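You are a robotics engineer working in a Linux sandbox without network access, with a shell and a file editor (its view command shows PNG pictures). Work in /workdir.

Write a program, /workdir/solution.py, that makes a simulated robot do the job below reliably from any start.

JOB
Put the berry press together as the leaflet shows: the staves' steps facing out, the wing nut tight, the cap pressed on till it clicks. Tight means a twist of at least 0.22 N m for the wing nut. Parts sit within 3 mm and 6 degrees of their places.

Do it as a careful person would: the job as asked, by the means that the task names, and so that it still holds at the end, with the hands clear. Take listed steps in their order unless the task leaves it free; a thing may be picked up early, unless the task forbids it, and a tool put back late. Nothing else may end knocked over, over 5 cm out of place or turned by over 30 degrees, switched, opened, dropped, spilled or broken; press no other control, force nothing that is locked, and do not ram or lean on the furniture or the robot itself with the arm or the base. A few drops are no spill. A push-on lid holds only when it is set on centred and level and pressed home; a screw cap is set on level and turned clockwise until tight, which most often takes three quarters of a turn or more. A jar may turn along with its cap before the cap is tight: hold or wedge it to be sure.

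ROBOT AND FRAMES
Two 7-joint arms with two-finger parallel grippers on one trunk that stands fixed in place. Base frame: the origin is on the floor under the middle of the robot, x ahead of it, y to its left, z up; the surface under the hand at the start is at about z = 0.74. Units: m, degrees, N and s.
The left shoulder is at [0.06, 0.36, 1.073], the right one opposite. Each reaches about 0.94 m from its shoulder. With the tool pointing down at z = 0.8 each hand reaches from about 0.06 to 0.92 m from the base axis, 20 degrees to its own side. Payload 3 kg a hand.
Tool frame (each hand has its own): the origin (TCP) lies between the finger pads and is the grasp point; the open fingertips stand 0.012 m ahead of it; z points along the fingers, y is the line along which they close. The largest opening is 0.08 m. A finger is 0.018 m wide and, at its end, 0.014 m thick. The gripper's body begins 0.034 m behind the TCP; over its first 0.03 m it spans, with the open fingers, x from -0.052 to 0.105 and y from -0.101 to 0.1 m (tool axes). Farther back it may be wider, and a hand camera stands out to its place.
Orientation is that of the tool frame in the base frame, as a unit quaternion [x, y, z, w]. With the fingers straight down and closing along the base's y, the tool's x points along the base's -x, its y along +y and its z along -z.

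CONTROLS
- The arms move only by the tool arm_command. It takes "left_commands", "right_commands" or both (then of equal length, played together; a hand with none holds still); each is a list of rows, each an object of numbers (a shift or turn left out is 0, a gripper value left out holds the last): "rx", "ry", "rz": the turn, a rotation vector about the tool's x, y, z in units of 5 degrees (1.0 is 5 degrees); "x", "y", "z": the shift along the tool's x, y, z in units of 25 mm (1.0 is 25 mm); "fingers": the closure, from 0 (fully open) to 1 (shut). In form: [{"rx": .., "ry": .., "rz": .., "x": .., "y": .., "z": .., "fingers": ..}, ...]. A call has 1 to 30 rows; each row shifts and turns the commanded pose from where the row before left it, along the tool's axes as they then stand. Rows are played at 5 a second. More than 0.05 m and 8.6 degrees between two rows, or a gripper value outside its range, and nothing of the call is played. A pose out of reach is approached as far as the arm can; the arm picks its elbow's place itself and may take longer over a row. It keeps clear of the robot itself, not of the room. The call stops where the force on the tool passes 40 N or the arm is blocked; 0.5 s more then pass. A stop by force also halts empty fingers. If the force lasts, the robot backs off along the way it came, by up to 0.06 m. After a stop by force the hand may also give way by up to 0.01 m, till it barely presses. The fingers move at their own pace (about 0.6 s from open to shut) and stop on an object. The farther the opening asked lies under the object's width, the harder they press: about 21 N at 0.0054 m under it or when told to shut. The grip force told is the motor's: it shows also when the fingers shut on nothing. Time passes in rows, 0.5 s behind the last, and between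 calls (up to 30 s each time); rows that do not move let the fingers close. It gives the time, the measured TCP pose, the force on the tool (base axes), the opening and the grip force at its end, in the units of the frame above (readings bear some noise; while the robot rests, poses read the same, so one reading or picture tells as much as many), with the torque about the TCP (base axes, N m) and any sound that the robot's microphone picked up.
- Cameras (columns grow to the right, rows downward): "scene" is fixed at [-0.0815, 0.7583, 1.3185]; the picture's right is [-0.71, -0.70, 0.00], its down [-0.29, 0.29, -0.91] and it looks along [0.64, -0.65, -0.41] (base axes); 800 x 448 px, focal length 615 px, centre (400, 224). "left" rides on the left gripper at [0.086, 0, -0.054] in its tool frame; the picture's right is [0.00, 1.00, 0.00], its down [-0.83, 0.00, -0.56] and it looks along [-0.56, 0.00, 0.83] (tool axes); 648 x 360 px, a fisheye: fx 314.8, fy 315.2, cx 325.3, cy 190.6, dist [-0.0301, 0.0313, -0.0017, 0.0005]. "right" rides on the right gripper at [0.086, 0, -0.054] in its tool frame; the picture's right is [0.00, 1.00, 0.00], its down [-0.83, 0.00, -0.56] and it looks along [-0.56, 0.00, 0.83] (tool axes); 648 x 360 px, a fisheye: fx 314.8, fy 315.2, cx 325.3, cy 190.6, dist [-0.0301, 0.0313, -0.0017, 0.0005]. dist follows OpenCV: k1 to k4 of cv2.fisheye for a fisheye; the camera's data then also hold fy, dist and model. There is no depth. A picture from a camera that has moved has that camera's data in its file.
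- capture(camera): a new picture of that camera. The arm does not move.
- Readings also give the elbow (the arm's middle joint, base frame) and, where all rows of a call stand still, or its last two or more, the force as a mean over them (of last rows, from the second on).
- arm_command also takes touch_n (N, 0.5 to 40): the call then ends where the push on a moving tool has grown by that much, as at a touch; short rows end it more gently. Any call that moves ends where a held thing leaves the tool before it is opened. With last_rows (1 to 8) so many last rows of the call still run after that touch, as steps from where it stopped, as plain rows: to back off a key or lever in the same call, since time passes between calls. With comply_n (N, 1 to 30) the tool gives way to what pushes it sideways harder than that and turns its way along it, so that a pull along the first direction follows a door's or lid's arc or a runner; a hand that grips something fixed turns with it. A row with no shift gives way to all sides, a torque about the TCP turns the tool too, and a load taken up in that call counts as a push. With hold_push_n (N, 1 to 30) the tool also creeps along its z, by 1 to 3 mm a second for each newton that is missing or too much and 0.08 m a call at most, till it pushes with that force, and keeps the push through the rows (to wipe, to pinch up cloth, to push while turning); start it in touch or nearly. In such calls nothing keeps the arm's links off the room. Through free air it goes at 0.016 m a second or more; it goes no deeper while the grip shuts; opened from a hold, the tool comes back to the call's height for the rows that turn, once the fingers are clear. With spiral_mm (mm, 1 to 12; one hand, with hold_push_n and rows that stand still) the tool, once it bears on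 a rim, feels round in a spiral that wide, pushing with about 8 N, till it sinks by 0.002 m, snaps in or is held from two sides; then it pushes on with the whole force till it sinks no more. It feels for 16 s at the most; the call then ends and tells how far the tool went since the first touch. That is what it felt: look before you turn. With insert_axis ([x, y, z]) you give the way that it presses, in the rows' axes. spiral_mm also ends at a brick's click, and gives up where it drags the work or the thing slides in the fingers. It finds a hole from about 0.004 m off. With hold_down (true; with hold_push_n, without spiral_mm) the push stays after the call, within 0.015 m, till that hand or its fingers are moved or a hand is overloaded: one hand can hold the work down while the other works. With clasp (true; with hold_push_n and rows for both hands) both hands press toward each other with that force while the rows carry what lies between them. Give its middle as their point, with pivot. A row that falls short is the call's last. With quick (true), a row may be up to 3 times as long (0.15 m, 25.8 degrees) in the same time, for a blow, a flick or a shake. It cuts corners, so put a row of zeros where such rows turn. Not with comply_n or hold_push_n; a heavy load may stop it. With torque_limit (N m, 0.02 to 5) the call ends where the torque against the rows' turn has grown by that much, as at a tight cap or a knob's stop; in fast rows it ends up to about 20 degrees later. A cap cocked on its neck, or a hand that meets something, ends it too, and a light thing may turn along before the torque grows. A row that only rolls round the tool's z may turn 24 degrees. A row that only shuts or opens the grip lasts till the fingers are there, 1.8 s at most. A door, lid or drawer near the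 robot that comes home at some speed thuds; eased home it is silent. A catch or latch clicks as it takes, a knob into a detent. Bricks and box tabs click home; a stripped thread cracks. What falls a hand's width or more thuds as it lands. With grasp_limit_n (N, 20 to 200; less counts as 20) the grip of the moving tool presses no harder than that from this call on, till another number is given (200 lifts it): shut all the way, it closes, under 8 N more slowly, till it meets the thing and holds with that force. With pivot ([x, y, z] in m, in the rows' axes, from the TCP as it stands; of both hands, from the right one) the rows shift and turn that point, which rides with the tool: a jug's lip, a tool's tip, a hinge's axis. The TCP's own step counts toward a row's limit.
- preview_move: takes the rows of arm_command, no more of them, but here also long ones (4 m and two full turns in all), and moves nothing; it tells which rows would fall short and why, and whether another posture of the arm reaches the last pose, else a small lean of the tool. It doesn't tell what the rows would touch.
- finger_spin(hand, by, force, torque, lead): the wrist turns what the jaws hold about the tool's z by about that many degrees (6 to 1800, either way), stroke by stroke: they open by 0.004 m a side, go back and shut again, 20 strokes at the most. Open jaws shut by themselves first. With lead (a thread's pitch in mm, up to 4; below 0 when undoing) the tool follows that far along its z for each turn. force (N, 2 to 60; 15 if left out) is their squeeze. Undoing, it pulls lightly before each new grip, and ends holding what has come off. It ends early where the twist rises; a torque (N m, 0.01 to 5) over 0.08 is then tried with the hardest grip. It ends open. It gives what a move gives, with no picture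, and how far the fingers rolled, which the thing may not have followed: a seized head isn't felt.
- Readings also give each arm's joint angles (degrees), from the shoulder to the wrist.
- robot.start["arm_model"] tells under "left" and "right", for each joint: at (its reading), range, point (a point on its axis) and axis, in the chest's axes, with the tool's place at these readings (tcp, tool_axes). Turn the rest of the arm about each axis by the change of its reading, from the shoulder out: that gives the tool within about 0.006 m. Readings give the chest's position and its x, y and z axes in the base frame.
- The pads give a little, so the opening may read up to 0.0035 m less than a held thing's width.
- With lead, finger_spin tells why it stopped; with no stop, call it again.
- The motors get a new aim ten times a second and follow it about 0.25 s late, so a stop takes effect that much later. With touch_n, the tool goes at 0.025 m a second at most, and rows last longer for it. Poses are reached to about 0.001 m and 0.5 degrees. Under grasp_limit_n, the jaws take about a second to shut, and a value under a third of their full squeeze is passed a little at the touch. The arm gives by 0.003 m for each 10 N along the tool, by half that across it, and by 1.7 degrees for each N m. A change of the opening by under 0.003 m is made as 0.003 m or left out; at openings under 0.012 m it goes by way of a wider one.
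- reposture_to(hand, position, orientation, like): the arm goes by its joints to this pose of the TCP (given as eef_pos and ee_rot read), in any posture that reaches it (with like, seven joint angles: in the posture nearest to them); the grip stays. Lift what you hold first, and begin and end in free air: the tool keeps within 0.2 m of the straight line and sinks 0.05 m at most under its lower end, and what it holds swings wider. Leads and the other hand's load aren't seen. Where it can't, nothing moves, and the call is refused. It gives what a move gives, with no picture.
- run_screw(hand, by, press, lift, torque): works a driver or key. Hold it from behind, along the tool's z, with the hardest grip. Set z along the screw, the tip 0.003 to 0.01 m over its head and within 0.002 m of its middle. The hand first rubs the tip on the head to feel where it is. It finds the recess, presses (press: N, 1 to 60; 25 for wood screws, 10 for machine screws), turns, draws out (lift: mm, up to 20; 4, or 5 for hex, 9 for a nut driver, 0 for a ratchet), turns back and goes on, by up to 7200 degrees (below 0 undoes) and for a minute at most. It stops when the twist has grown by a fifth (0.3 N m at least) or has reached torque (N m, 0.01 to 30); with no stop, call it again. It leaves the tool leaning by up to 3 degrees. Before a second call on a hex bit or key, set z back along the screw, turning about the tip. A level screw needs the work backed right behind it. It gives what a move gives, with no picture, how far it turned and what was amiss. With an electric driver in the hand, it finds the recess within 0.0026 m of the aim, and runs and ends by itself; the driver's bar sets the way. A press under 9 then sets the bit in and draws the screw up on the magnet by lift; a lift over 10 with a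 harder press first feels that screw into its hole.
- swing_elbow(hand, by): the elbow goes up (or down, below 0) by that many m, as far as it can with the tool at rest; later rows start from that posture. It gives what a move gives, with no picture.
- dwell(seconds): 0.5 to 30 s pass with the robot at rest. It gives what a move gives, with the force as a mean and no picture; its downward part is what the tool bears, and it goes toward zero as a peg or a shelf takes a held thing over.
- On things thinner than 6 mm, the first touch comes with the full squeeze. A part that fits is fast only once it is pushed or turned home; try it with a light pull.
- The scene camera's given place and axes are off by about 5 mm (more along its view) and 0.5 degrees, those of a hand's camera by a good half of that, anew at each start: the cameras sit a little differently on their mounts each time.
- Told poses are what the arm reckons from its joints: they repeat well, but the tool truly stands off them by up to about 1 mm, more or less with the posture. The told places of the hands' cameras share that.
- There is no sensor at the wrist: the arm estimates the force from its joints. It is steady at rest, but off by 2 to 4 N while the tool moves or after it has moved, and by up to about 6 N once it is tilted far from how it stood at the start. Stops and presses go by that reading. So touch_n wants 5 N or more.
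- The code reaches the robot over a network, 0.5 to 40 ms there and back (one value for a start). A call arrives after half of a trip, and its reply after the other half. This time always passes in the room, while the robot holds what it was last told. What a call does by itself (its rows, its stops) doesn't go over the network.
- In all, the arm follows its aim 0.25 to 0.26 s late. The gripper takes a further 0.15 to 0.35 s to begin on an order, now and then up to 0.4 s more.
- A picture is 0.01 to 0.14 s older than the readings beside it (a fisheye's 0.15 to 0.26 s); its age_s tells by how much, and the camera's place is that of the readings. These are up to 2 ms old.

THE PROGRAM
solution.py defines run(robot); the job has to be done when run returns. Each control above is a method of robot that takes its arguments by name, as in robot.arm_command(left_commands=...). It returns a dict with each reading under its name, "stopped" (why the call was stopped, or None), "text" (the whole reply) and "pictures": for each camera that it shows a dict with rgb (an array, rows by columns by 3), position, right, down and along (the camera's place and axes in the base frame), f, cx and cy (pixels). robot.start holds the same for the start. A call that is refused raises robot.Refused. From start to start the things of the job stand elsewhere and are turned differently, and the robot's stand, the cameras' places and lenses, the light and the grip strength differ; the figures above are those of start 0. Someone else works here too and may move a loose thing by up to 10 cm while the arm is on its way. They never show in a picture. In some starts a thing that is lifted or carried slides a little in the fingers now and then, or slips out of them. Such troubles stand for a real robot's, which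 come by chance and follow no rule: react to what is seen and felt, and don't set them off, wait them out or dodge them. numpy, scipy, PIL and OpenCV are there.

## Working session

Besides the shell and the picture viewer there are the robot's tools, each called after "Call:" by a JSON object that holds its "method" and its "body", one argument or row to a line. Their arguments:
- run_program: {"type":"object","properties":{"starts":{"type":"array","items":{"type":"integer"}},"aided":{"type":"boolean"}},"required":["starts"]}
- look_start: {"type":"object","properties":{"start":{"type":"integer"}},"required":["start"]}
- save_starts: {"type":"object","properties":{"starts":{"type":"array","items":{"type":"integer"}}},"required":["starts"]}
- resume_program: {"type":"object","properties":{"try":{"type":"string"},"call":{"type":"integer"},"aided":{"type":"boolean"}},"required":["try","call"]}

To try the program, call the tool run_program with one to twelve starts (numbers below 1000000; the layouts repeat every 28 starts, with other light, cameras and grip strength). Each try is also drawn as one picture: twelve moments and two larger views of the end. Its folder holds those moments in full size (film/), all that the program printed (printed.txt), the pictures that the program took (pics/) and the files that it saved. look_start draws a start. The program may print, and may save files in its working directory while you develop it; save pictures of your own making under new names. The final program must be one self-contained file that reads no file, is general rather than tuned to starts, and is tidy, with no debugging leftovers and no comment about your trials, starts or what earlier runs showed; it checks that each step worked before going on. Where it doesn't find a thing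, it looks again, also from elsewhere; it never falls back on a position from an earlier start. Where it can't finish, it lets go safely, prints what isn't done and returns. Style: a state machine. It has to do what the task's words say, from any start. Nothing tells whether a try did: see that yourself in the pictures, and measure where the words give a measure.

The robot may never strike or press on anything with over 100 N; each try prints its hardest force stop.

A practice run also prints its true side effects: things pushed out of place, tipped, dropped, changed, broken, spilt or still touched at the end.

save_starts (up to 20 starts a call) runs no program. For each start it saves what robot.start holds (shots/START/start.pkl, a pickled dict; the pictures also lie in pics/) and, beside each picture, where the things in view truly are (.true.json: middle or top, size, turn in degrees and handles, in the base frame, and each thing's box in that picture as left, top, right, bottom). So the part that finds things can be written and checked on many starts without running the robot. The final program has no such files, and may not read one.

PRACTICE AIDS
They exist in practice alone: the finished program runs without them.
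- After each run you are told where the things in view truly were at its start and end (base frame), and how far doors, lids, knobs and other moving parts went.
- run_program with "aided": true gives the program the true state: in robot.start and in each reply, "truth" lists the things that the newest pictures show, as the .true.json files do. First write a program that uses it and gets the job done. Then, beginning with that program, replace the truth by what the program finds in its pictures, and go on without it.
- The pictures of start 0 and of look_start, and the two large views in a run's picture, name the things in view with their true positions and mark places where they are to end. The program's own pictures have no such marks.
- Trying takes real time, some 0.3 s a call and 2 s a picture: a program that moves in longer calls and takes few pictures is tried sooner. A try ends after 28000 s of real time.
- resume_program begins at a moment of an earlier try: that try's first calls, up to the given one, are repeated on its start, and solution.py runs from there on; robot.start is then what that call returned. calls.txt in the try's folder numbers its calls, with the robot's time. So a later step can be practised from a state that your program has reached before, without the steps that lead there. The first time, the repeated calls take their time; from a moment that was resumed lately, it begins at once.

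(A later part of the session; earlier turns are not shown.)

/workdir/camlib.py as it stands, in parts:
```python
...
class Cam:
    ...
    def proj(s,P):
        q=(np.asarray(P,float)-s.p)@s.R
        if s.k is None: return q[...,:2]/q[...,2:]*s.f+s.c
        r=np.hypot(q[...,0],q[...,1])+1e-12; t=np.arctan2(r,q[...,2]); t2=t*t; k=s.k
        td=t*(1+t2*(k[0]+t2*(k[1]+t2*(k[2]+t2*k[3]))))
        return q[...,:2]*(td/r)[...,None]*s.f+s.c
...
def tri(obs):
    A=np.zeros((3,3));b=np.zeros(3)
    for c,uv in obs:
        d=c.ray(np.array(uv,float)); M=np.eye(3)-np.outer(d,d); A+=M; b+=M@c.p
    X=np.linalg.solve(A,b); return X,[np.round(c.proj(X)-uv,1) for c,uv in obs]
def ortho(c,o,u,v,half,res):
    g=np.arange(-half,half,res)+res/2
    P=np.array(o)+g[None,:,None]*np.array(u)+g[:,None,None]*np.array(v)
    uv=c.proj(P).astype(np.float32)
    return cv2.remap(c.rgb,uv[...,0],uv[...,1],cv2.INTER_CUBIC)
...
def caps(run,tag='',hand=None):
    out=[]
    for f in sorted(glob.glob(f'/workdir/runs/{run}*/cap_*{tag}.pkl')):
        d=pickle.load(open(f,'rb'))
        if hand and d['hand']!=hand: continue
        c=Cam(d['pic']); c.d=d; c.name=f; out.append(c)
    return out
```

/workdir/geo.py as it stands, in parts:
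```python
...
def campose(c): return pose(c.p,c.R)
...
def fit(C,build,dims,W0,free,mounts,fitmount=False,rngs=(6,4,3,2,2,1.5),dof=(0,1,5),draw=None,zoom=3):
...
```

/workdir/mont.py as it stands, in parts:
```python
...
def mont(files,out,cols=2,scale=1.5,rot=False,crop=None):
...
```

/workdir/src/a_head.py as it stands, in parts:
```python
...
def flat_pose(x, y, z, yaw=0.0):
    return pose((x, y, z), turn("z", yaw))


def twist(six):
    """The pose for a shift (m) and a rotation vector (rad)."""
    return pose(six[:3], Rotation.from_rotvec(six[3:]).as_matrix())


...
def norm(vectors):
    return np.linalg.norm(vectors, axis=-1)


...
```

```bash
cd /workdir; cat ex2.py camlib.py tl.py mont.py; cat solution.py
```

```text
import pickle,sys
for f in 'a_head b_shape c_chain'.split(): exec(open(f'/workdir/src/{f}.py').read())
np.set_printoptions(suppress=True,precision=1,linewidth=200)
B=np.array([0.68,0.05,0.74])
OFFS={'left':np.array([0.0007,-0.0004,0]),'right':np.array([0.0004,0.001,0])}
def dirv(a): return np.array([np.cos(np.radians(a)),np.sin(np.radians(a)),0])
class L:
    def __init__(s,robot): s.b=robot; s.r=robot.start; s.n=0; s.truth={}
    def tr(s,name,near=None):
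        c=[t for t in s.last if t['name']==name]
        if near is not None: c.sort(key=lambda t:norm(np.array(t['centre'][:2])-near[:2]))
        return c[0] if c else None
class A:
    def __init__(s,l,h):
        s.l=l; s.h=h; s.aim=s.tool; import tl; st=tl.start(0); s.chain=Chain(st['arm_model'][h],pose(st['chest position']))
    def __getitem__(s,k): return s.l.r[s.h+'_'+k]
    @property
    def tool(s): return pose(s['eef_pos'],Rotation.from_quat(s['ee_rot']).as_matrix())
    def show(s,tag):
        r=s.l.r; e=s.tool[:3,3]-s.aim[:3,3]; er=np.degrees(Rotation.from_matrix(s.tool[:3,:3]@s.aim[:3,:3].T).as_rotvec())
        print(tag,r['clock'],(r['stopped'] or '')[-60:],s.tool[:3,3]*1000,'e',e*1000,er,'F',s['wrist_force'],'T',s['torque'],'op',s['opening'],s['grasp_force'],'J',np.round(s['joint angles']).astype(int),r.get('heard',''))
    def play(s,poses,w=None,rest=0,tag='',quiet=False,**kw):
        rows=[]; start=s.aim
        for T in poses:
            d=inverse(s.aim)@T; sh=d[:3,3].round(4); rv=Rotation.from_matrix(d[:3,:3]).as_rotvec(degrees=True).round(2); s.aim=s.aim@twist(np.r_[sh,np.radians(rv)])
            rows.append(dict(zip('x y z rx ry rz'.split(),map(float,np.r_[sh/.025,rv/5]))))
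        rows+=[dict(x=0.) for _ in range(rest)]
        if w is not None: rows[0]['fingers']=1-w/.08
        while rows:
            s.l.r=s.l.b.arm_command(**{s.h+'_commands':rows[:30]},**kw); rows=rows[30:]
            if s.l.r['stopped']: break
        if not quiet or s.l.r['stopped']: s.show(tag)
        st=s.l.r['stopped']
        if st or norm(s.tool[:3,3]-s.aim[:3,3])>0.004 or angle_between(s.tool,s.aim)>3 or 'hold_push_n' in kw:
            s.aim=pose(s.aim[:3,3],s.tool[:3,:3]) if 'torque_limit' in kw else s.tool
            if not kw: print('HALT',st); s.show(tag); raise SystemExit
        return s.l.r
    def go(s,p=None,yaw=None,lean=0,wind=0,step=0.045,deg=8,**kw):
        T=pose(s.aim[:3,3] if p is None else p,s.aim[:3,:3] if yaw is None else tool_axes(yaw,lean))
        best=None
        for wind in (0,1,-1):
            P=path_between(s.aim,T,wind,step=step,degrees=deg); Q,m=s.chain.follow(np.array([s['joint angles']]),P[None])
            mg=np.minimum(Q[0,-1]-s.chain.limits[:,0],s.chain.limits[:,1]-Q[0,-1])[6]
            if best is None or mg>best[0]: best=(mg,P,m.max())
        if best[0]<0 or best[2]>0.003: print('INFEASIBLE',best[0],best[2]); raise SystemExit
        return s.play(best[1],**kw)
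    def z(s,z,**kw): return s.go([*s.aim[:2,3],z],**kw)
    def grip(s,w,rest=3,**kw): return s.play([s.aim],w=w,rest=rest,tag='grip',**kw)
    def cap(s,tag,names=()):
        r=s.l.b.capture(camera=s.h); p=r['pictures'][s.h]; s.l.last=r.get('truth',[])
        pickle.dump(dict(pic=p,truth=r.get('truth'),r={k:v for k,v in s.l.r.items() if k not in('pictures','truth')},hand=s.h),open(f'cap_{s.l.n:03d}_{tag}.pkl','wb')); s.l.n+=1
        for t in s.l.last:
            if t['name'] in names and norm(np.array(t['centre'][:2])-s.tool[:2,3])<0.1: print('  cap',s.l.n-1,t['name'],t['centre'],t['yaw'],t['tilt'],t['foot_top_z'])
import json,numpy as np,cv2
from PIL import Image
class Cam:
    def __init__(s,d,rgb=None):
        s.p=np.array(d['position'],float); R=np.array([d['right'],d['down'],d['along']],float).T
        u,_,vt=np.linalg.svd(R); s.R=u@vt
        s.f=np.array([d['f'],d.get('fy',d['f'])]); s.c=np.array([d['cx'],d['cy']]); s.k=d.get('dist'); s.rgb=d.get('rgb',rgb)
    def proj(s,P):
        q=(np.asarray(P,float)-s.p)@s.R
        if s.k is None: return q[...,:2]/q[...,2:]*s.f+s.c
        r=np.hypot(q[...,0],q[...,1])+1e-12; t=np.arctan2(r,q[...,2]); t2=t*t; k=s.k
        td=t*(1+t2*(k[0]+t2*(k[1]+t2*(k[2]+t2*k[3]))))
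        return q[...,:2]*(td/r)[...,None]*s.f+s.c
    def ray(s,uv):
        m=(np.asarray(uv,float)-s.c)/s.f
        if s.k is None:
            d=np.concatenate([m,np.ones(m.shape[:-1]+(1,))],-1); d/=np.linalg.norm(d,axis=-1,keepdims=True); return d@s.R.T
        td=np.linalg.norm(m,axis=-1)+1e-12; t=td.copy(); k=s.k
        for _ in range(8):
            t2=t*t; t=td/(1+t2*(k[0]+t2*(k[1]+t2*(k[2]+t2*k[3]))))
        d=np.concatenate([m*(np.sin(t)/td)[...,None],np.cos(t)[...,None]],-1); return d@s.R.T
    def plane(s,uv,z):
        d=s.ray(uv); return s.p+d*((z-s.p[2])/d[...,2])[...,None]
def load(f):
    f=f.replace('.png','')
    return Cam(json.load(open(f+'.json')),np.array(Image.open(f+'.png').convert('RGB')))
def tri(obs):
    A=np.zeros((3,3));b=np.zeros(3)
    for c,uv in obs:
        d=c.ray(np.array(uv,float)); M=np.eye(3)-np.outer(d,d); A+=M; b+=M@c.p
    X=np.linalg.solve(A,b); return X,[np.round(c.proj(X)-uv,1) for c,uv in obs]
def ortho(c,o,u,v,half,res):
    g=np.arange(-half,half,res)+res/2
    P=np.array(o)+g[None,:,None]*np.array(u)+g[:,None,None]*np.array(v)
    uv=c.proj(P).astype(np.float32)
    return cv2.remap(c.rgb,uv[...,0],uv[...,1],cv2.INTER_CUBIC)
import pickle,glob
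def caps(run,tag='',hand=None):
    out=[]
    for f in sorted(glob.glob(f'/workdir/runs/{run}*/cap_*{tag}.pkl')):
        d=pickle.load(open(f,'rb'))
        if hand and d['hand']!=hand: continue
        c=Cam(d['pic']); c.d=d; c.name=f; out.append(c)
    return out
import json,pickle,numpy as np
def truth(s):
    T={}
    for c in ['scene','left','right']:
        for t in json.load(open(f'/workdir/shots/{s}/pics/000_{c}.true.json'))['things']:
            T[(t['name'],tuple(t['centre']))]=t
    return list(T.values())
def start(s): return pickle.load(open(f'/workdir/shots/{s}/start.pkl','rb'))
import sys
from PIL import Image, ImageDraw
def mont(files,out,cols=2,scale=1.5,rot=False,crop=None):
    ims=[Image.open(f).convert('RGB') if isinstance(f,str) else Image.fromarray(f) for f in files]
    if crop: ims=[m.crop(crop) for m in ims]
    if rot: ims=[m.rotate(180) for m in ims]
    ims=[m.resize((int(m.width*scale),int(m.height*scale)),Image.BICUBIC) for m in ims]
    w=max(m.width for m in ims);h=max(m.height for m in ims)
    W=Image.new('RGB',(w*cols,h*((len(ims)+cols-1)//cols)))
    for i,m in enumerate(ims):
        if isinstance(files[i],str): ImageDraw.Draw(m).text((3,3),'/'.join(files[i].split('/')[-3:]),fill=(255,255,0))
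        W.paste(m,((i%cols)*w,(i//cols)*h))
    W.save(out)
if __name__=='__main__':
    mont(sys.argv[4:],sys.argv[1],int(sys.argv[2]),float(sys.argv[3]))
import sys,time; sys.path.insert(0,'/workdir')
from ex2 import *
def run(robot):
    t=time.time(); l=L(robot)
    arms={h:A(l,h) for h in('left','right')}
    for h,sg in(('left',1),('right',-1)):
        a=arms[h]; a.chain=Chain(robot.start['arm_model'][h],pose(robot.start['chest position']))
        a.go([0.36,sg*0.42,1.12],0,0,quiet=True)
    for h,sg in(('left',1),('right',-1)):
        a=arms[h]
        for x,y,yaw,lean in[(0.50,0.44,0,10),(0.72,0.48,0,0),(0.82,0.32,0,-10),(0.68,0.18,0,0),(0.50,0.16,0,10)]:
            a.go([x,sg*y,1.04],sg*yaw,lean,rest=2,quiet=True); a.cap('survey')
        for yaw,lean,z in[(40,0,0.99),(-30,-15,1.0),(-100,0,1.02),(-170,0,0.99)]:
            a.go(np.array([0.67,0.03,0])-dirv(sg*yaw)*(0.05 if not lean else 0.12)+UP*z,sg*yaw,lean,rest=3,quiet=True); a.cap('base')
        a.go([0.36,sg*0.42,1.12],0,0,quiet=True)
    print('real',time.time()-t)
```

```bash
cd /workdir; cat geo.py
```

```text
# dev: measure dimensions
import sys,pickle,glob
exec(open('/workdir/src/a_head.py').read()); exec(open('/workdir/src/b_shape.py').read())
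from camlib import Cam,caps
from mont import mont
from scipy.optimize import least_squares
np.set_printoptions(suppress=True,precision=3,linewidth=200)
def campose(c): return pose(c.p,c.R)
def proj(c,T,P):
    c2=Cam.__new__(Cam); c2.__dict__=dict(c.__dict__); c2.p=T[:3,3]; c2.R=T[:3,:3]; return c2.proj(P)
def samples(c,T,shape,W,spacing=4,extra=()):
    o=apply(inverse(W),T[:3,3]); mid=shape.ends.mean(1); f=((o-mid)[:,None]*shape.normals).sum(2)>0
    contour=f[:,0]!=f[:,1]; use=np.flatnonzero(contour|(f.all(1)&shape.sharp))
    uv=proj(c,T,apply(W,shape.ends[use])); L=norm(uv[:,1]-uv[:,0]); n=np.maximum(1,np.round(L/spacing)).astype(int)*(L>1.5)
    e=np.repeat(use,n); t=np.concatenate([(np.arange(k)+.5)/k for k in n if k])
    P=shape.ends[e,0]*(1-t[:,None])+shape.ends[e,1]*t[:,None]
    rays=P-o; vis=shape.hit(o,rays)*norm(rays)>norm(rays)-0.0006
    vis&=first_hit(extra,T[:3,3],apply(W,P)-T[:3,3])>1
    uv=proj(c,T,apply(W,P)); vis&=(uv[:,0]>8)&(uv[:,0]<640)&(uv[:,1]>8)&(uv[:,1]<352)&~((uv[:,1]>255)&((abs(uv[:,0]-150)<85)|(abs(uv[:,0]-505)<75)))
    return e[vis],t[vis]
def pts(shape,e,t): return shape.ends[e,0]*(1-t[:,None])+shape.ends[e,1]*t[:,None]
def measure(c,T,shape,W,e,t,rng):
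    uv=proj(c,T,apply(W,pts(shape,e,t))); d=unit(proj(c,T,apply(W,pts(shape,e,t+0.01)))-uv); n=d[:,::-1]*[1,-1]
    s=np.arange(-rng-1,rng+1.01,0.25); img=cv2.GaussianBlur(c.rgb.astype(np.float32),(0,0),0.5); prof=0
    for k in (-1,0,1):
        q=(uv[:,None]+s[None,:,None]*n[:,None]+k*d[:,None]+OFF).astype(np.float32); prof=prof+cv2.remap(img,q[...,0],q[...,1],cv2.INTER_CUBIC)/3
    g=norm(prof[:,6:]-prof[:,:-6])/1.5; s=s[3:-3]
    pk=(g[:,1:-1]>=g[:,:-2])&(g[:,1:-1]>g[:,2:]); sc=np.where(pk,g[:,1:-1]*np.exp(-0.5*(s[1:-1]/(0.7*rng))**2),0); k=sc.argmax(1)+1; i=np.arange(len(k))
    a,b,cc=g[i,k-1],g[i,k],g[i,k+1]; off=s[k]+0.25*0.5*(a-cc)/np.minimum(a-2*b+cc,-1e-6); w=np.clip((b-3)/8,0,1)*(sc.max(1)>0)
    off=np.clip(off,-rng-1,rng+1)
    return uv+n*off[:,None],n,w
OFF=0.0
def fit(C,build,dims,W0,free,mounts,fitmount=False,rngs=(6,4,3,2,2,1.5),dof=(0,1,5),draw=None,zoom=3):
    dims=dict(dims); hands=sorted(set(c.d['hand'] for c in C)); W=W0.copy()
    for rng in rngs:
        sh=build(dims); obs=[]
        for c in C:
            T=campose(c)@twist(mounts[c.d['hand']]); e,t=samples(c,T,sh,W); obs.append((e,t)+measure(c,T,sh,W,e,t,rng))
        cache={}
        def unpack(x):
            d=dict(dims); d.update({k:dims[k]+v for k,v in zip(free,x)}); x=x[len(free):]; s=np.zeros(6); s[list(dof)]=x[:len(dof)]; x=x[len(dof):]
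            m={h:mounts[h]+(x[6*i:6*i+6]*[MM,MM,MM,.01,.01,.01] if fitmount else 0) for i,h in enumerate(hands)}
            return d,W@twist(s*[MM,MM,MM,.01,.01,.01]),m
        def res(x):
            d,W1,m=unpack(x); key=tuple(d.values())
            if key not in cache: cache[key]=build(d)
            s=cache[key]; out=[]
            for c,(e,t,q,n,w) in zip(C,obs): out.append(((proj(c,campose(c)@twist(m[c.d['hand']]),apply(W1,pts(s,e,t)))-q)*n).sum(1)*w)
            return np.concatenate(out+[x*0.3])
        N=len(free)+len(dof)+6*len(hands)*fitmount
        def jac(x):
            r0=res(x); return np.stack([(res(x+0.01*v)-r0)/0.01 for v in np.eye(N)],1)
        r=least_squares(res,np.zeros(N),jac,loss='cauchy',f_scale=rng/4,max_nfev=5); dims,W,m=unpack(r.x); mounts.update(m)
    print('med res',np.median(abs(r.fun)).round(3),'pos',W[:3,3]*1000,'yaw',round(yaw_of(W),2),'tilt',round(tilt_of(W),2),{k:round(float(dims[k]),2) for k in free})
    if fitmount: print({h:(m[:3]*1000,np.degrees(m[3:])) for h,m in mounts.items()})
    if draw:
        ims=[]; sh=build(dims)
        for c in [C[i] for i in draw]:
            T=campose(c)@twist(mounts[c.d['hand']]); e,t=samples(c,T,sh,W,2); uv=proj(c,T,apply(W,pts(sh,e,t)))+OFF
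            im=cv2.resize(c.rgb,None,fx=zoom,fy=zoom,interpolation=cv2.INTER_CUBIC); p=np.round((uv+0.5)*zoom-0.5).astype(int)
            for a,b in p: im[b:b+2,a:a+2]=(0,255,255)
            lo=np.maximum(p.min(0)-20,0);hi=p.max(0)+20; ims.append(im[lo[1]:hi[1],lo[0]:hi[0]])
        mont(ims,'/workdir/pics/a.png',min(3,len(ims)),1)
    return dims,W
def base(d):
    f=lathe([(0,d['zb']),(d['ro2'],d['zb']),(d['ro'],d['zr']),(d['ri'],d['zr']),(d['ri2'],d['zf']),(0,d['zf'])],48)
    f+=lathe([(0,d['zf']+.01),(d['b'],d['zf']+.01),(d['b2'],d['zt']),(0,d['zt'])],8)
    f+=lathe([(0,d['zt']+.01),(d['rs'],d['zt']+.01),(d['rs'],d['zs']-2),(d['rs']-1.2,d['zs']),(0,d['zs'])],16)
    return Shape(f)
def base(d):
    f=lathe([(0,d['zb']),(d['ro2'],d['zb']),(d['ro'],d['zr']),(d['ri'],d['zr']),(d['ri2'],d['zf']),(0,d['zf'])],48)
    f+=lathe([(0,d['zf']+.01),(d['b'],d['zf']+.01),(d['b'],d['zm']),(d['b2'],d['zt']),(0,d['zt'])],8)
    f+=lathe([(0,d['zt']+.01),(d['rs'],d['zt']+.01),(d['rs'],d['zc']),(d['rt'],d['zs']),(0,d['zs'])],16)
    s=Shape(f); s.sharp=(s.normals[:,0]*s.normals[:,1]).sum(1)<0.9; return s
def stave(d):
    a=-d['t']/2
    s=Shape(prism([(a,0),(-a,0),(-a,d['zs']),(a+d['tt'],d['zs']),(a+d['tt'],d['zc']),(a+d['tc'],d['h']),(a,d['h'])][::1][-1:]+[(a,0),(-a,0),(-a,d['zs']),(a+d['tt'],d['zs']),(a+d['tt'],d['zc']),(a+d['tc'],d['h'])],-d['w']/2,d['w']/2)); return s
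def ring(d):
    f=lathe([(d['ri'],0),(d['ro'],0),(d['ro'],d['h']),(d['mo'],d['h']),(d['po'],d['zc']),(d['po'],d['zf']),(d['pi'],d['zf']),(d['pi'],d['zc']),(d['mi'],d['h']),(d['ri'],d['h'])],8)
    return Shape(f)
def hoop(d):
    f=lathe([(d['ri'],0),(d['ro'],0),(d['ro'],d['h']),(d['ri'],d['h'])],8)
    f+=turned(box(d['ro']+.01,d['l'],-d['w']/2,d['w']/2,d['z0'],d['z1']),0,180)
    return Shape(f)
def plate(d): return Shape(lathe([(d['ri'],0),(d['ro'],0),(d['ro'],d['t']),(d['rh'],d['t']),(d['rh'],d['h']),(d['ri'],d['h'])],32))
def tube(d): return Shape(lathe([(d['ri'],0),(d['ro'],0),(d['ro'],d['h']),(d['ri'],d['h'])],32))
def cap(d): return Shape(lathe([(0,0),(d['ro'],0),(d['ro'],d['zc']),(d['rt'],d['h']),(0,d['h'])],24))
def nut(d):
    f=lathe([(d['ri'],0),(d['ro'],0),(d['ro'],d['h']),(d['ri'],d['h'])],32)
    f+=turned(box(12,d['l'],-d['w']/2,d['w']/2,d['z0'],d['z1']),0,180)
    return Shape(f)
```

```bash
cd /workdir; cat > v1.py <<'E'
import sys
from camlib import *; from mont import mont
s=sys.argv[1]
C=caps('022_start'+s,'survey')
mont([c.rgb for c in C],'pics/a.png',3,0.9)
print(C[0].d['truth'][0]); print({k:v for k,v in C[0].d['pic'].items() if k!='rgb'})
print(set(t['name'] for c in C for t in c.d['truth']))
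for c in C:
    for t in c.d['truth']:
        if t['name'] not in('stave',) and 'rack' in t['name'] or 'leaf' in t['name']: print({k:v for k,v in t.items()}); 
    break
E
python3 v1.py 30
```

```text
{'name': 'socket ring', 'centre': [0.563, -0.075, 0.752], 'size': [0.129, 0.129, 0.024], 'yaw': -88.0, 'tilt': 0, 'foot_top_z': [0.74, 0.764]}
{'position': array([0.4252, 0.441 , 1.1081]), 'right': array([-4.0e-04,  1.0e+00,  4.6e-03]), 'down': array([ 0.9128, -0.0015,  0.4083]), 'along': array([ 0.4083,  0.0043, -0.9128]), 'f': 314.8, 'cx': 325.3, 'cy': 190.6, 'fy': 315.2, 'dist': array([-0.0301,  0.0313, -0.0017,  0.0005]), 'model': 'fisheye', 'age_s': 0.205}
{'spacer block', 'spindle cap', 'pressing plate', 'socket ring', 'wing nut', 'top hoop', 'oak stave', 'thrust washer'}
```

View /workdir/pics/a.png

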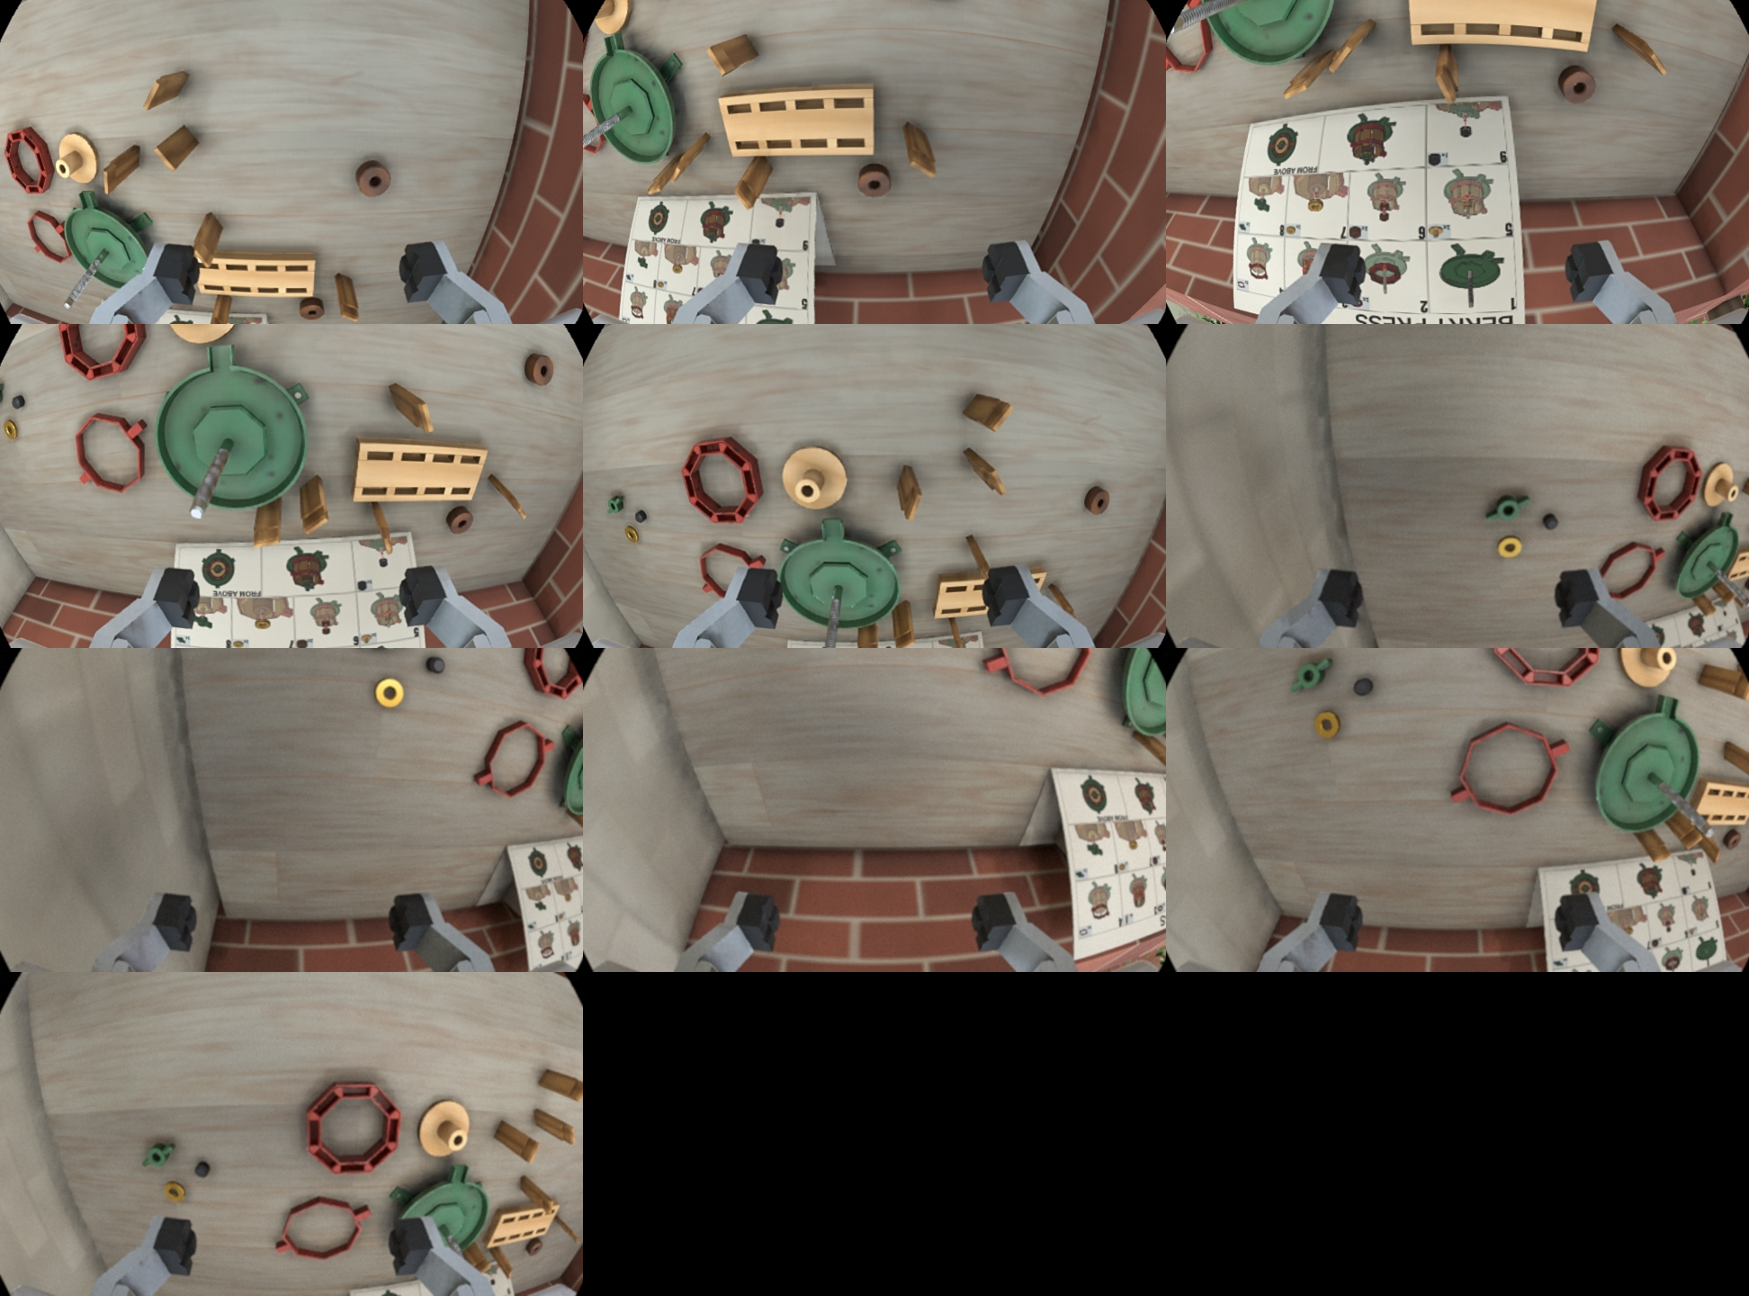

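```bash
cd /workdir; cat > v2.py <<'E'
import sys
from camlib import *; from mont import mont
ims=[]
xs=np.arange(1.15,0.3,-0.002); ys=np.arange(0.8,-0.8,-0.002)
P=np.stack(np.broadcast_arrays(xs[:,None],ys[None],0.74),-1)
for s in sys.argv[1:]:
    C=caps('022_start'+s,'survey'); best=np.full(P.shape[:2],9.); out=np.zeros(P.shape,np.uint8)
    for c in C:
        uv=c.proj(P).astype(np.float32); d=np.linalg.norm(P-c.p,axis=-1)
        ok=(uv[...,0]>5)&(uv[...,0]<643)&(uv[...,1]>3)&(uv[...,1]<357)&~((uv[...,1]>255)&((abs(uv[...,0]-150)<85)|(abs(uv[...,0]-505)<75)))&(d<best)
        im=cv2.remap(c.rgb,uv[...,0],uv[...,1],cv2.INTER_LINEAR); out[ok]=im[ok]; best[ok]=d[ok]
    for x in np.arange(.4,1.15,.1): out[int((1.15-x)/.002),::8]=(0,0,255)
    for y in np.arange(-.7,.75,.1): out[::8,int((.8-y)/.002)]=(0,0,255)
    ims.append(out)
mont(ims,'pics/a.png',2,1)
E
python3 v2.py 30 32 34 36 38 40; cp pics/a.png pics/b.png; python3 v2.py 42 44 49 50 52 55
```

```text
(no output)
```

View /workdir/pics/b.png

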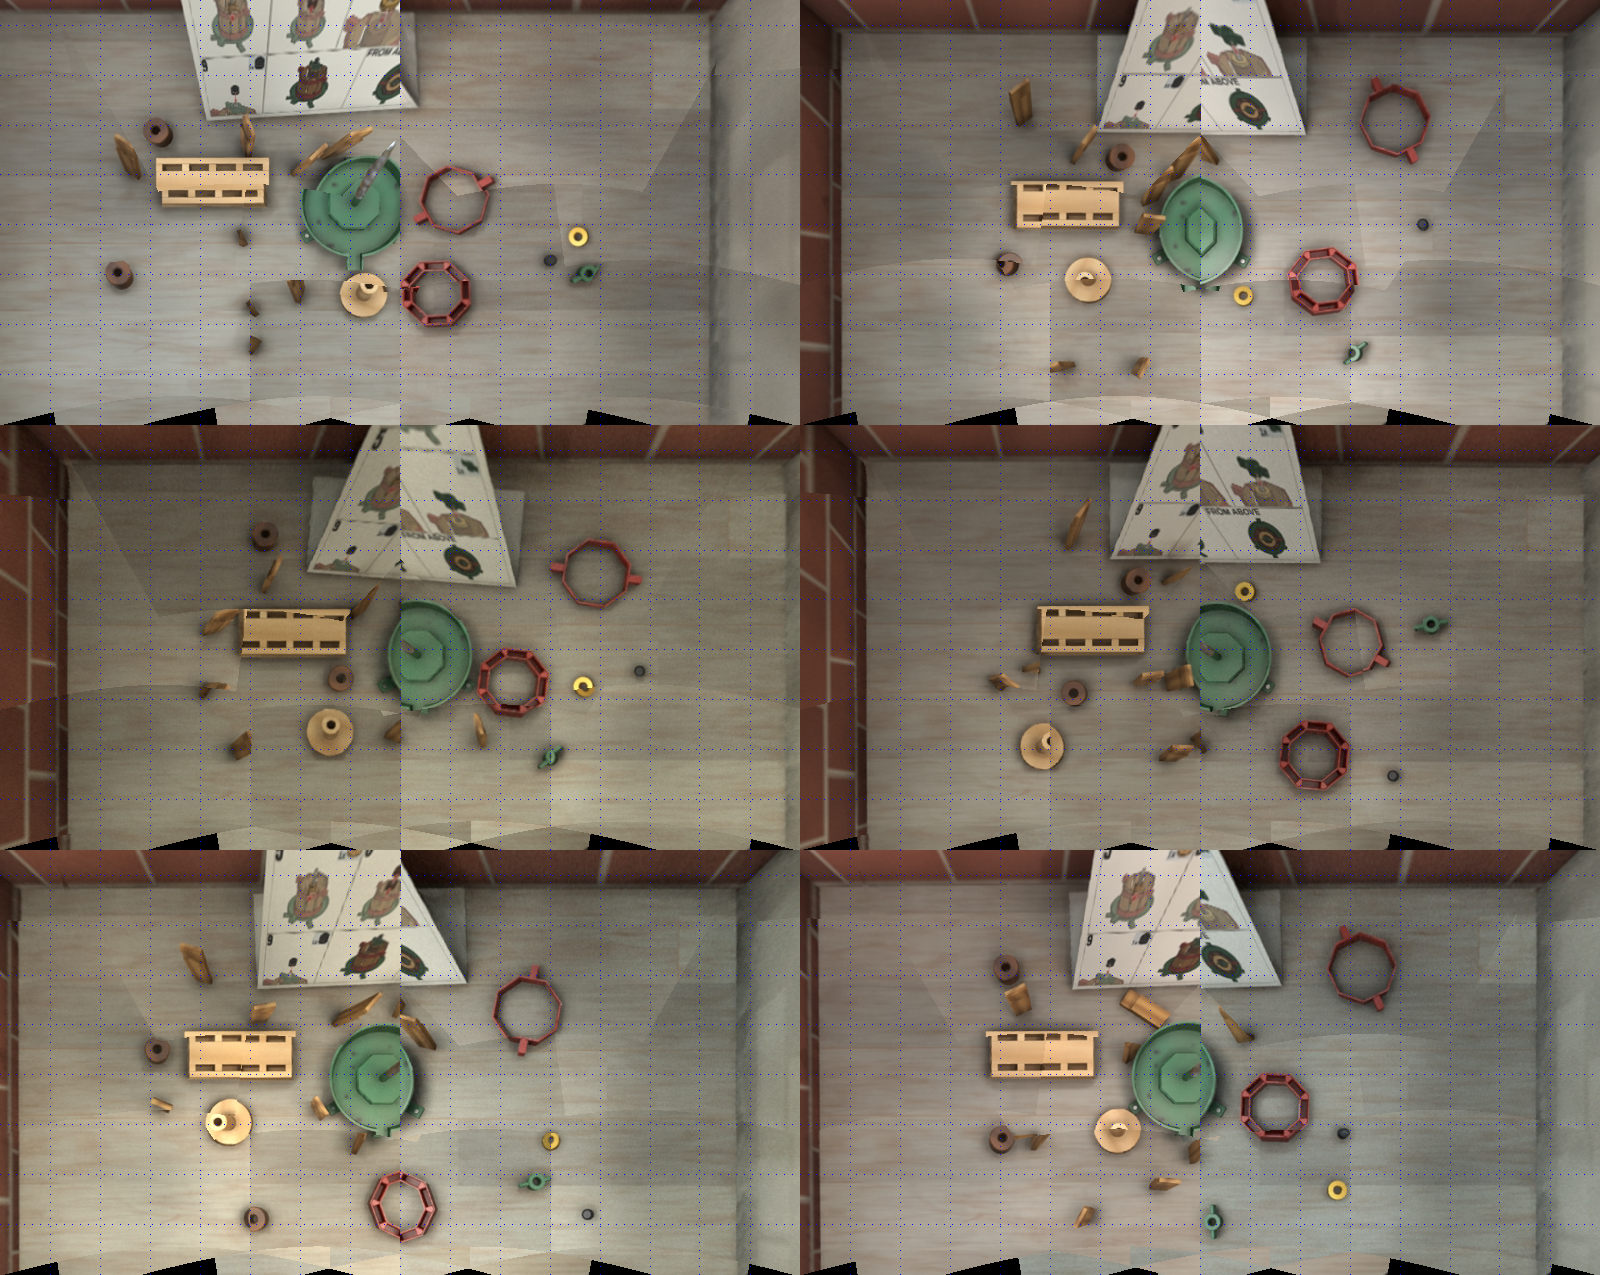

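View /workdir/pics/a.png

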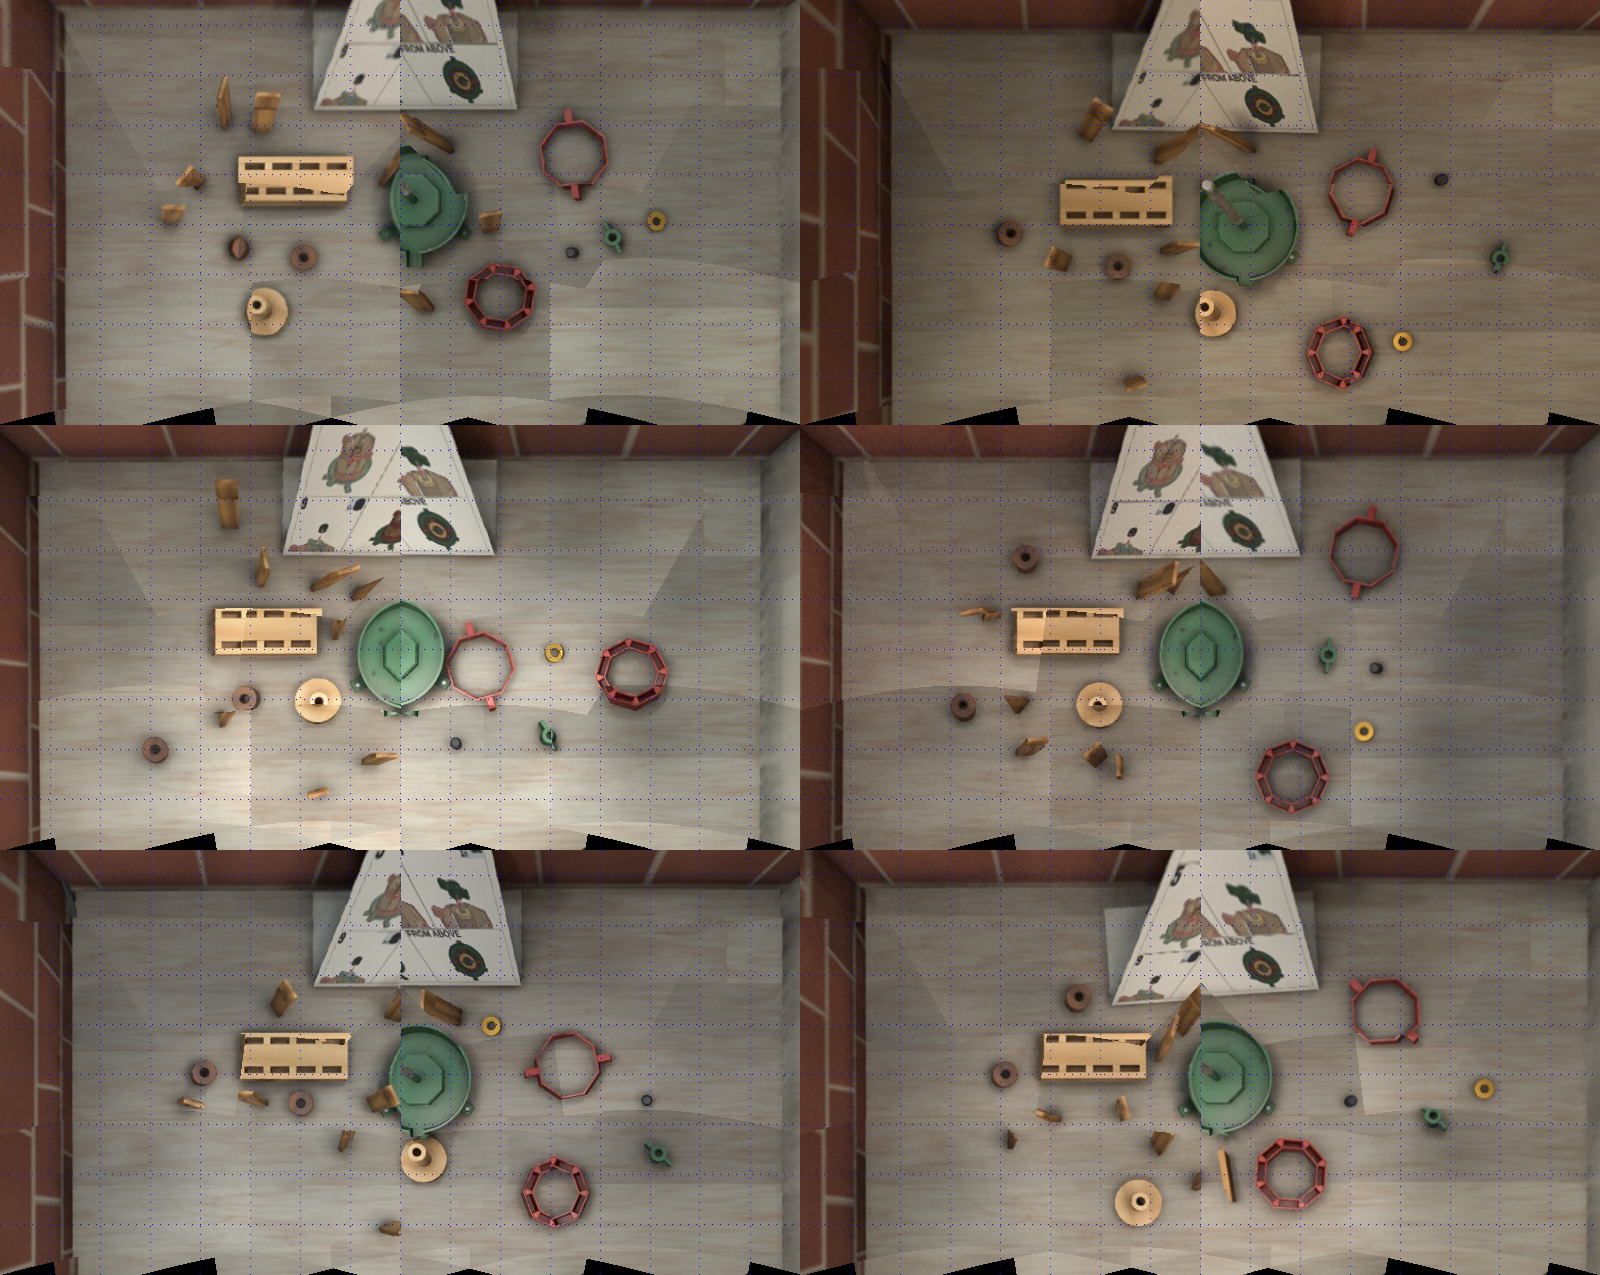

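```bash
cd /workdir; cat > m1.py <<'E'
from geo import *
from camlib import tri,ortho
C=caps('022_start30'); 
d=dict(zb=30,ro2=92,ro=96.3,zr=49.3,ri=92,ri2=88.4,zf=35,b=46,zm=39.6,b2=43,zt=43,rs=6.8,zc=178,rt=4.6,zs=182.4)
mounts={h:np.zeros(6) for h in('left','right')}
B=[c for c in C if 'base' in c.name]+[C[3],C[4],C[12]]
d,W=fit(B,base,d,flat_pose(0.695,0.09,0.74),[],mounts,True,rngs=(12,8,6,4,3,2,2))
d,W=fit(B,base,d,W,['zb','ro2'],mounts,True,rngs=(4,3,2,2))
for c in C:
    T=campose(c)@twist(mounts[c.d['hand']]); c.p=T[:3,3]; c.R=T[:3,:3]
pickle.dump((C,W),open('cal30.pkl','wb'))
mont([c.rgb for c in C if 'base' in c.name],'pics/a.png',3,1)
E
python3 m1.py
```

```text
med res 0.015 pos [692.201  90.974 740.   ] yaw -2.39 tilt 0.0 {}
{'left': (array([3.236, 7.237, 0.139]), array([ 2.426, -0.829,  0.105])), 'right': (array([-5.095,  7.284,  3.502]), array([ 1.709,  1.27 , -1.675]))}
med res 0.018 pos [692.057  91.505 740.   ] yaw -0.61 tilt 0.0 {'zb': 28.53, 'ro2': 91.91}
{'left': (array([ 2.579,  7.437, -0.353]), array([ 2.589, -0.758, -0.103])), 'right': (array([-5.931,  7.855,  3.07 ]), array([ 1.804,  1.424, -1.758]))}
```

View /workdir/pics/a.png

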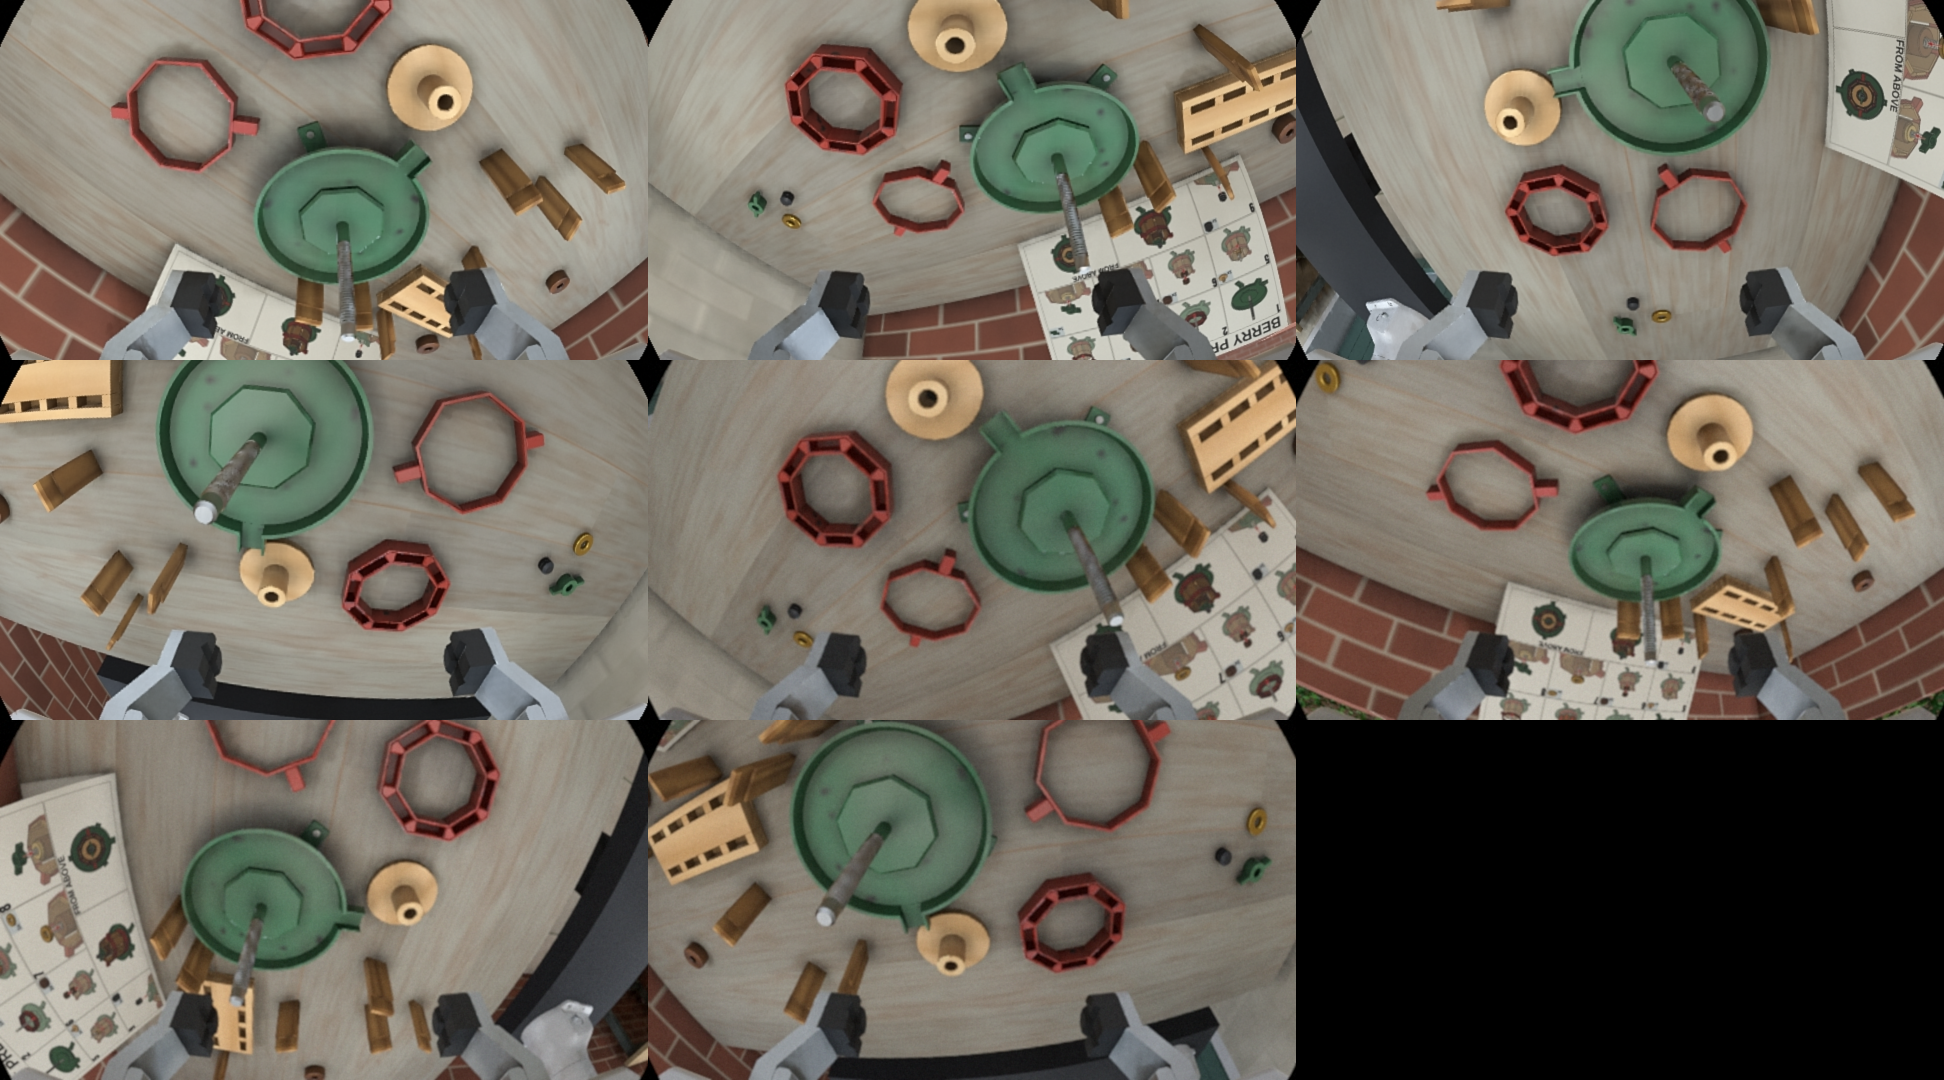

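```bash
cd /workdir; cat > m1.py <<'E'
from geo import *
from camlib import tri,ortho
C=caps('022_start30'); 
d=dict(zb=30,ro2=92,ro=96.3,zr=49.3,ri=92,ri2=88.4,zf=35,b=46,zm=39.6,b2=43,zt=43,rs=6.8,zc=178,rt=4.6,zs=182.4)
mounts={h:np.zeros(6) for h in('left','right')}
Bv=[c for c in C if 'base' in c.name]
X,e=tri([(Bv[2],(1714-1296,113)),(Bv[3],(205,514-360)),(Bv[7],(826-648,916-720))]); print(X,e)
B=Bv+[C[3],C[4],C[12]]
d,W=fit(B,base,d,flat_pose(X[0],X[1],0.74),[],mounts,True,rngs=(8,6,4,3,2,2))
d,W=fit(B,base,d,W,['zb','ro2'],mounts,True,rngs=(4,3,2,2))
for c in C:
    T=campose(c)@twist(mounts[c.d['hand']]); c.p=T[:3,3]; c.R=T[:3,:3]
pickle.dump((C,W),open('cal30.pkl','wb'))
def grid(c,o,half,res=0.0004):
    im=ortho(c,o,(0,-1,0),(-1,0,0),half,res); n=len(im)
    for k in np.arange(-10,11)*0.02:
        i=int(round((k+half)/res-.5))
        if 0<=i<n: im[i,::4]=(0,0,255); im[::4,i]=(0,0,255)
    return im
o=W[:3,3]
mont([grid(C[4],o+[-.06,0,0.049],.12),grid(C[4],o+[-.06,0,0.006],.12),grid(Bv[5],o+[-.06,0,0.035],.12),grid(C[1],o+[0.04,.28,0.02],.14,.00047),grid(C[3],o+[0.04,.28,0.02],.14,.00047),grid(C[0],o+[0.04,.28,0.02],.14,.00047)],'pics/a.png',3,1)
E
python3 m1.py
```

```text
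[0.731 0.1   0.918] [array([-3.3,  3.6]), array([-1.9, -0.6]), array([-2.4, -2.8])]
med res 0.229 pos [729.552 100.356 740.   ] yaw -0.05 tilt 0.0 {}
{'left': (array([-2.925,  2.456,  1.317]), array([-0.055,  0.088,  0.185])), 'right': (array([ 0.902,  0.559, -4.304]), array([-0.185, -0.006,  0.146]))}
med res 0.229 pos [729.535 100.35  740.   ] yaw -0.05 tilt 0.0 {'zb': 30.75, 'ro2': 89.48}
{'left': (array([-2.9  ,  2.472,  1.342]), array([-0.052,  0.084,  0.183])), 'right': (array([ 0.941,  0.527, -4.279]), array([-0.195, -0.012,  0.138]))}
```

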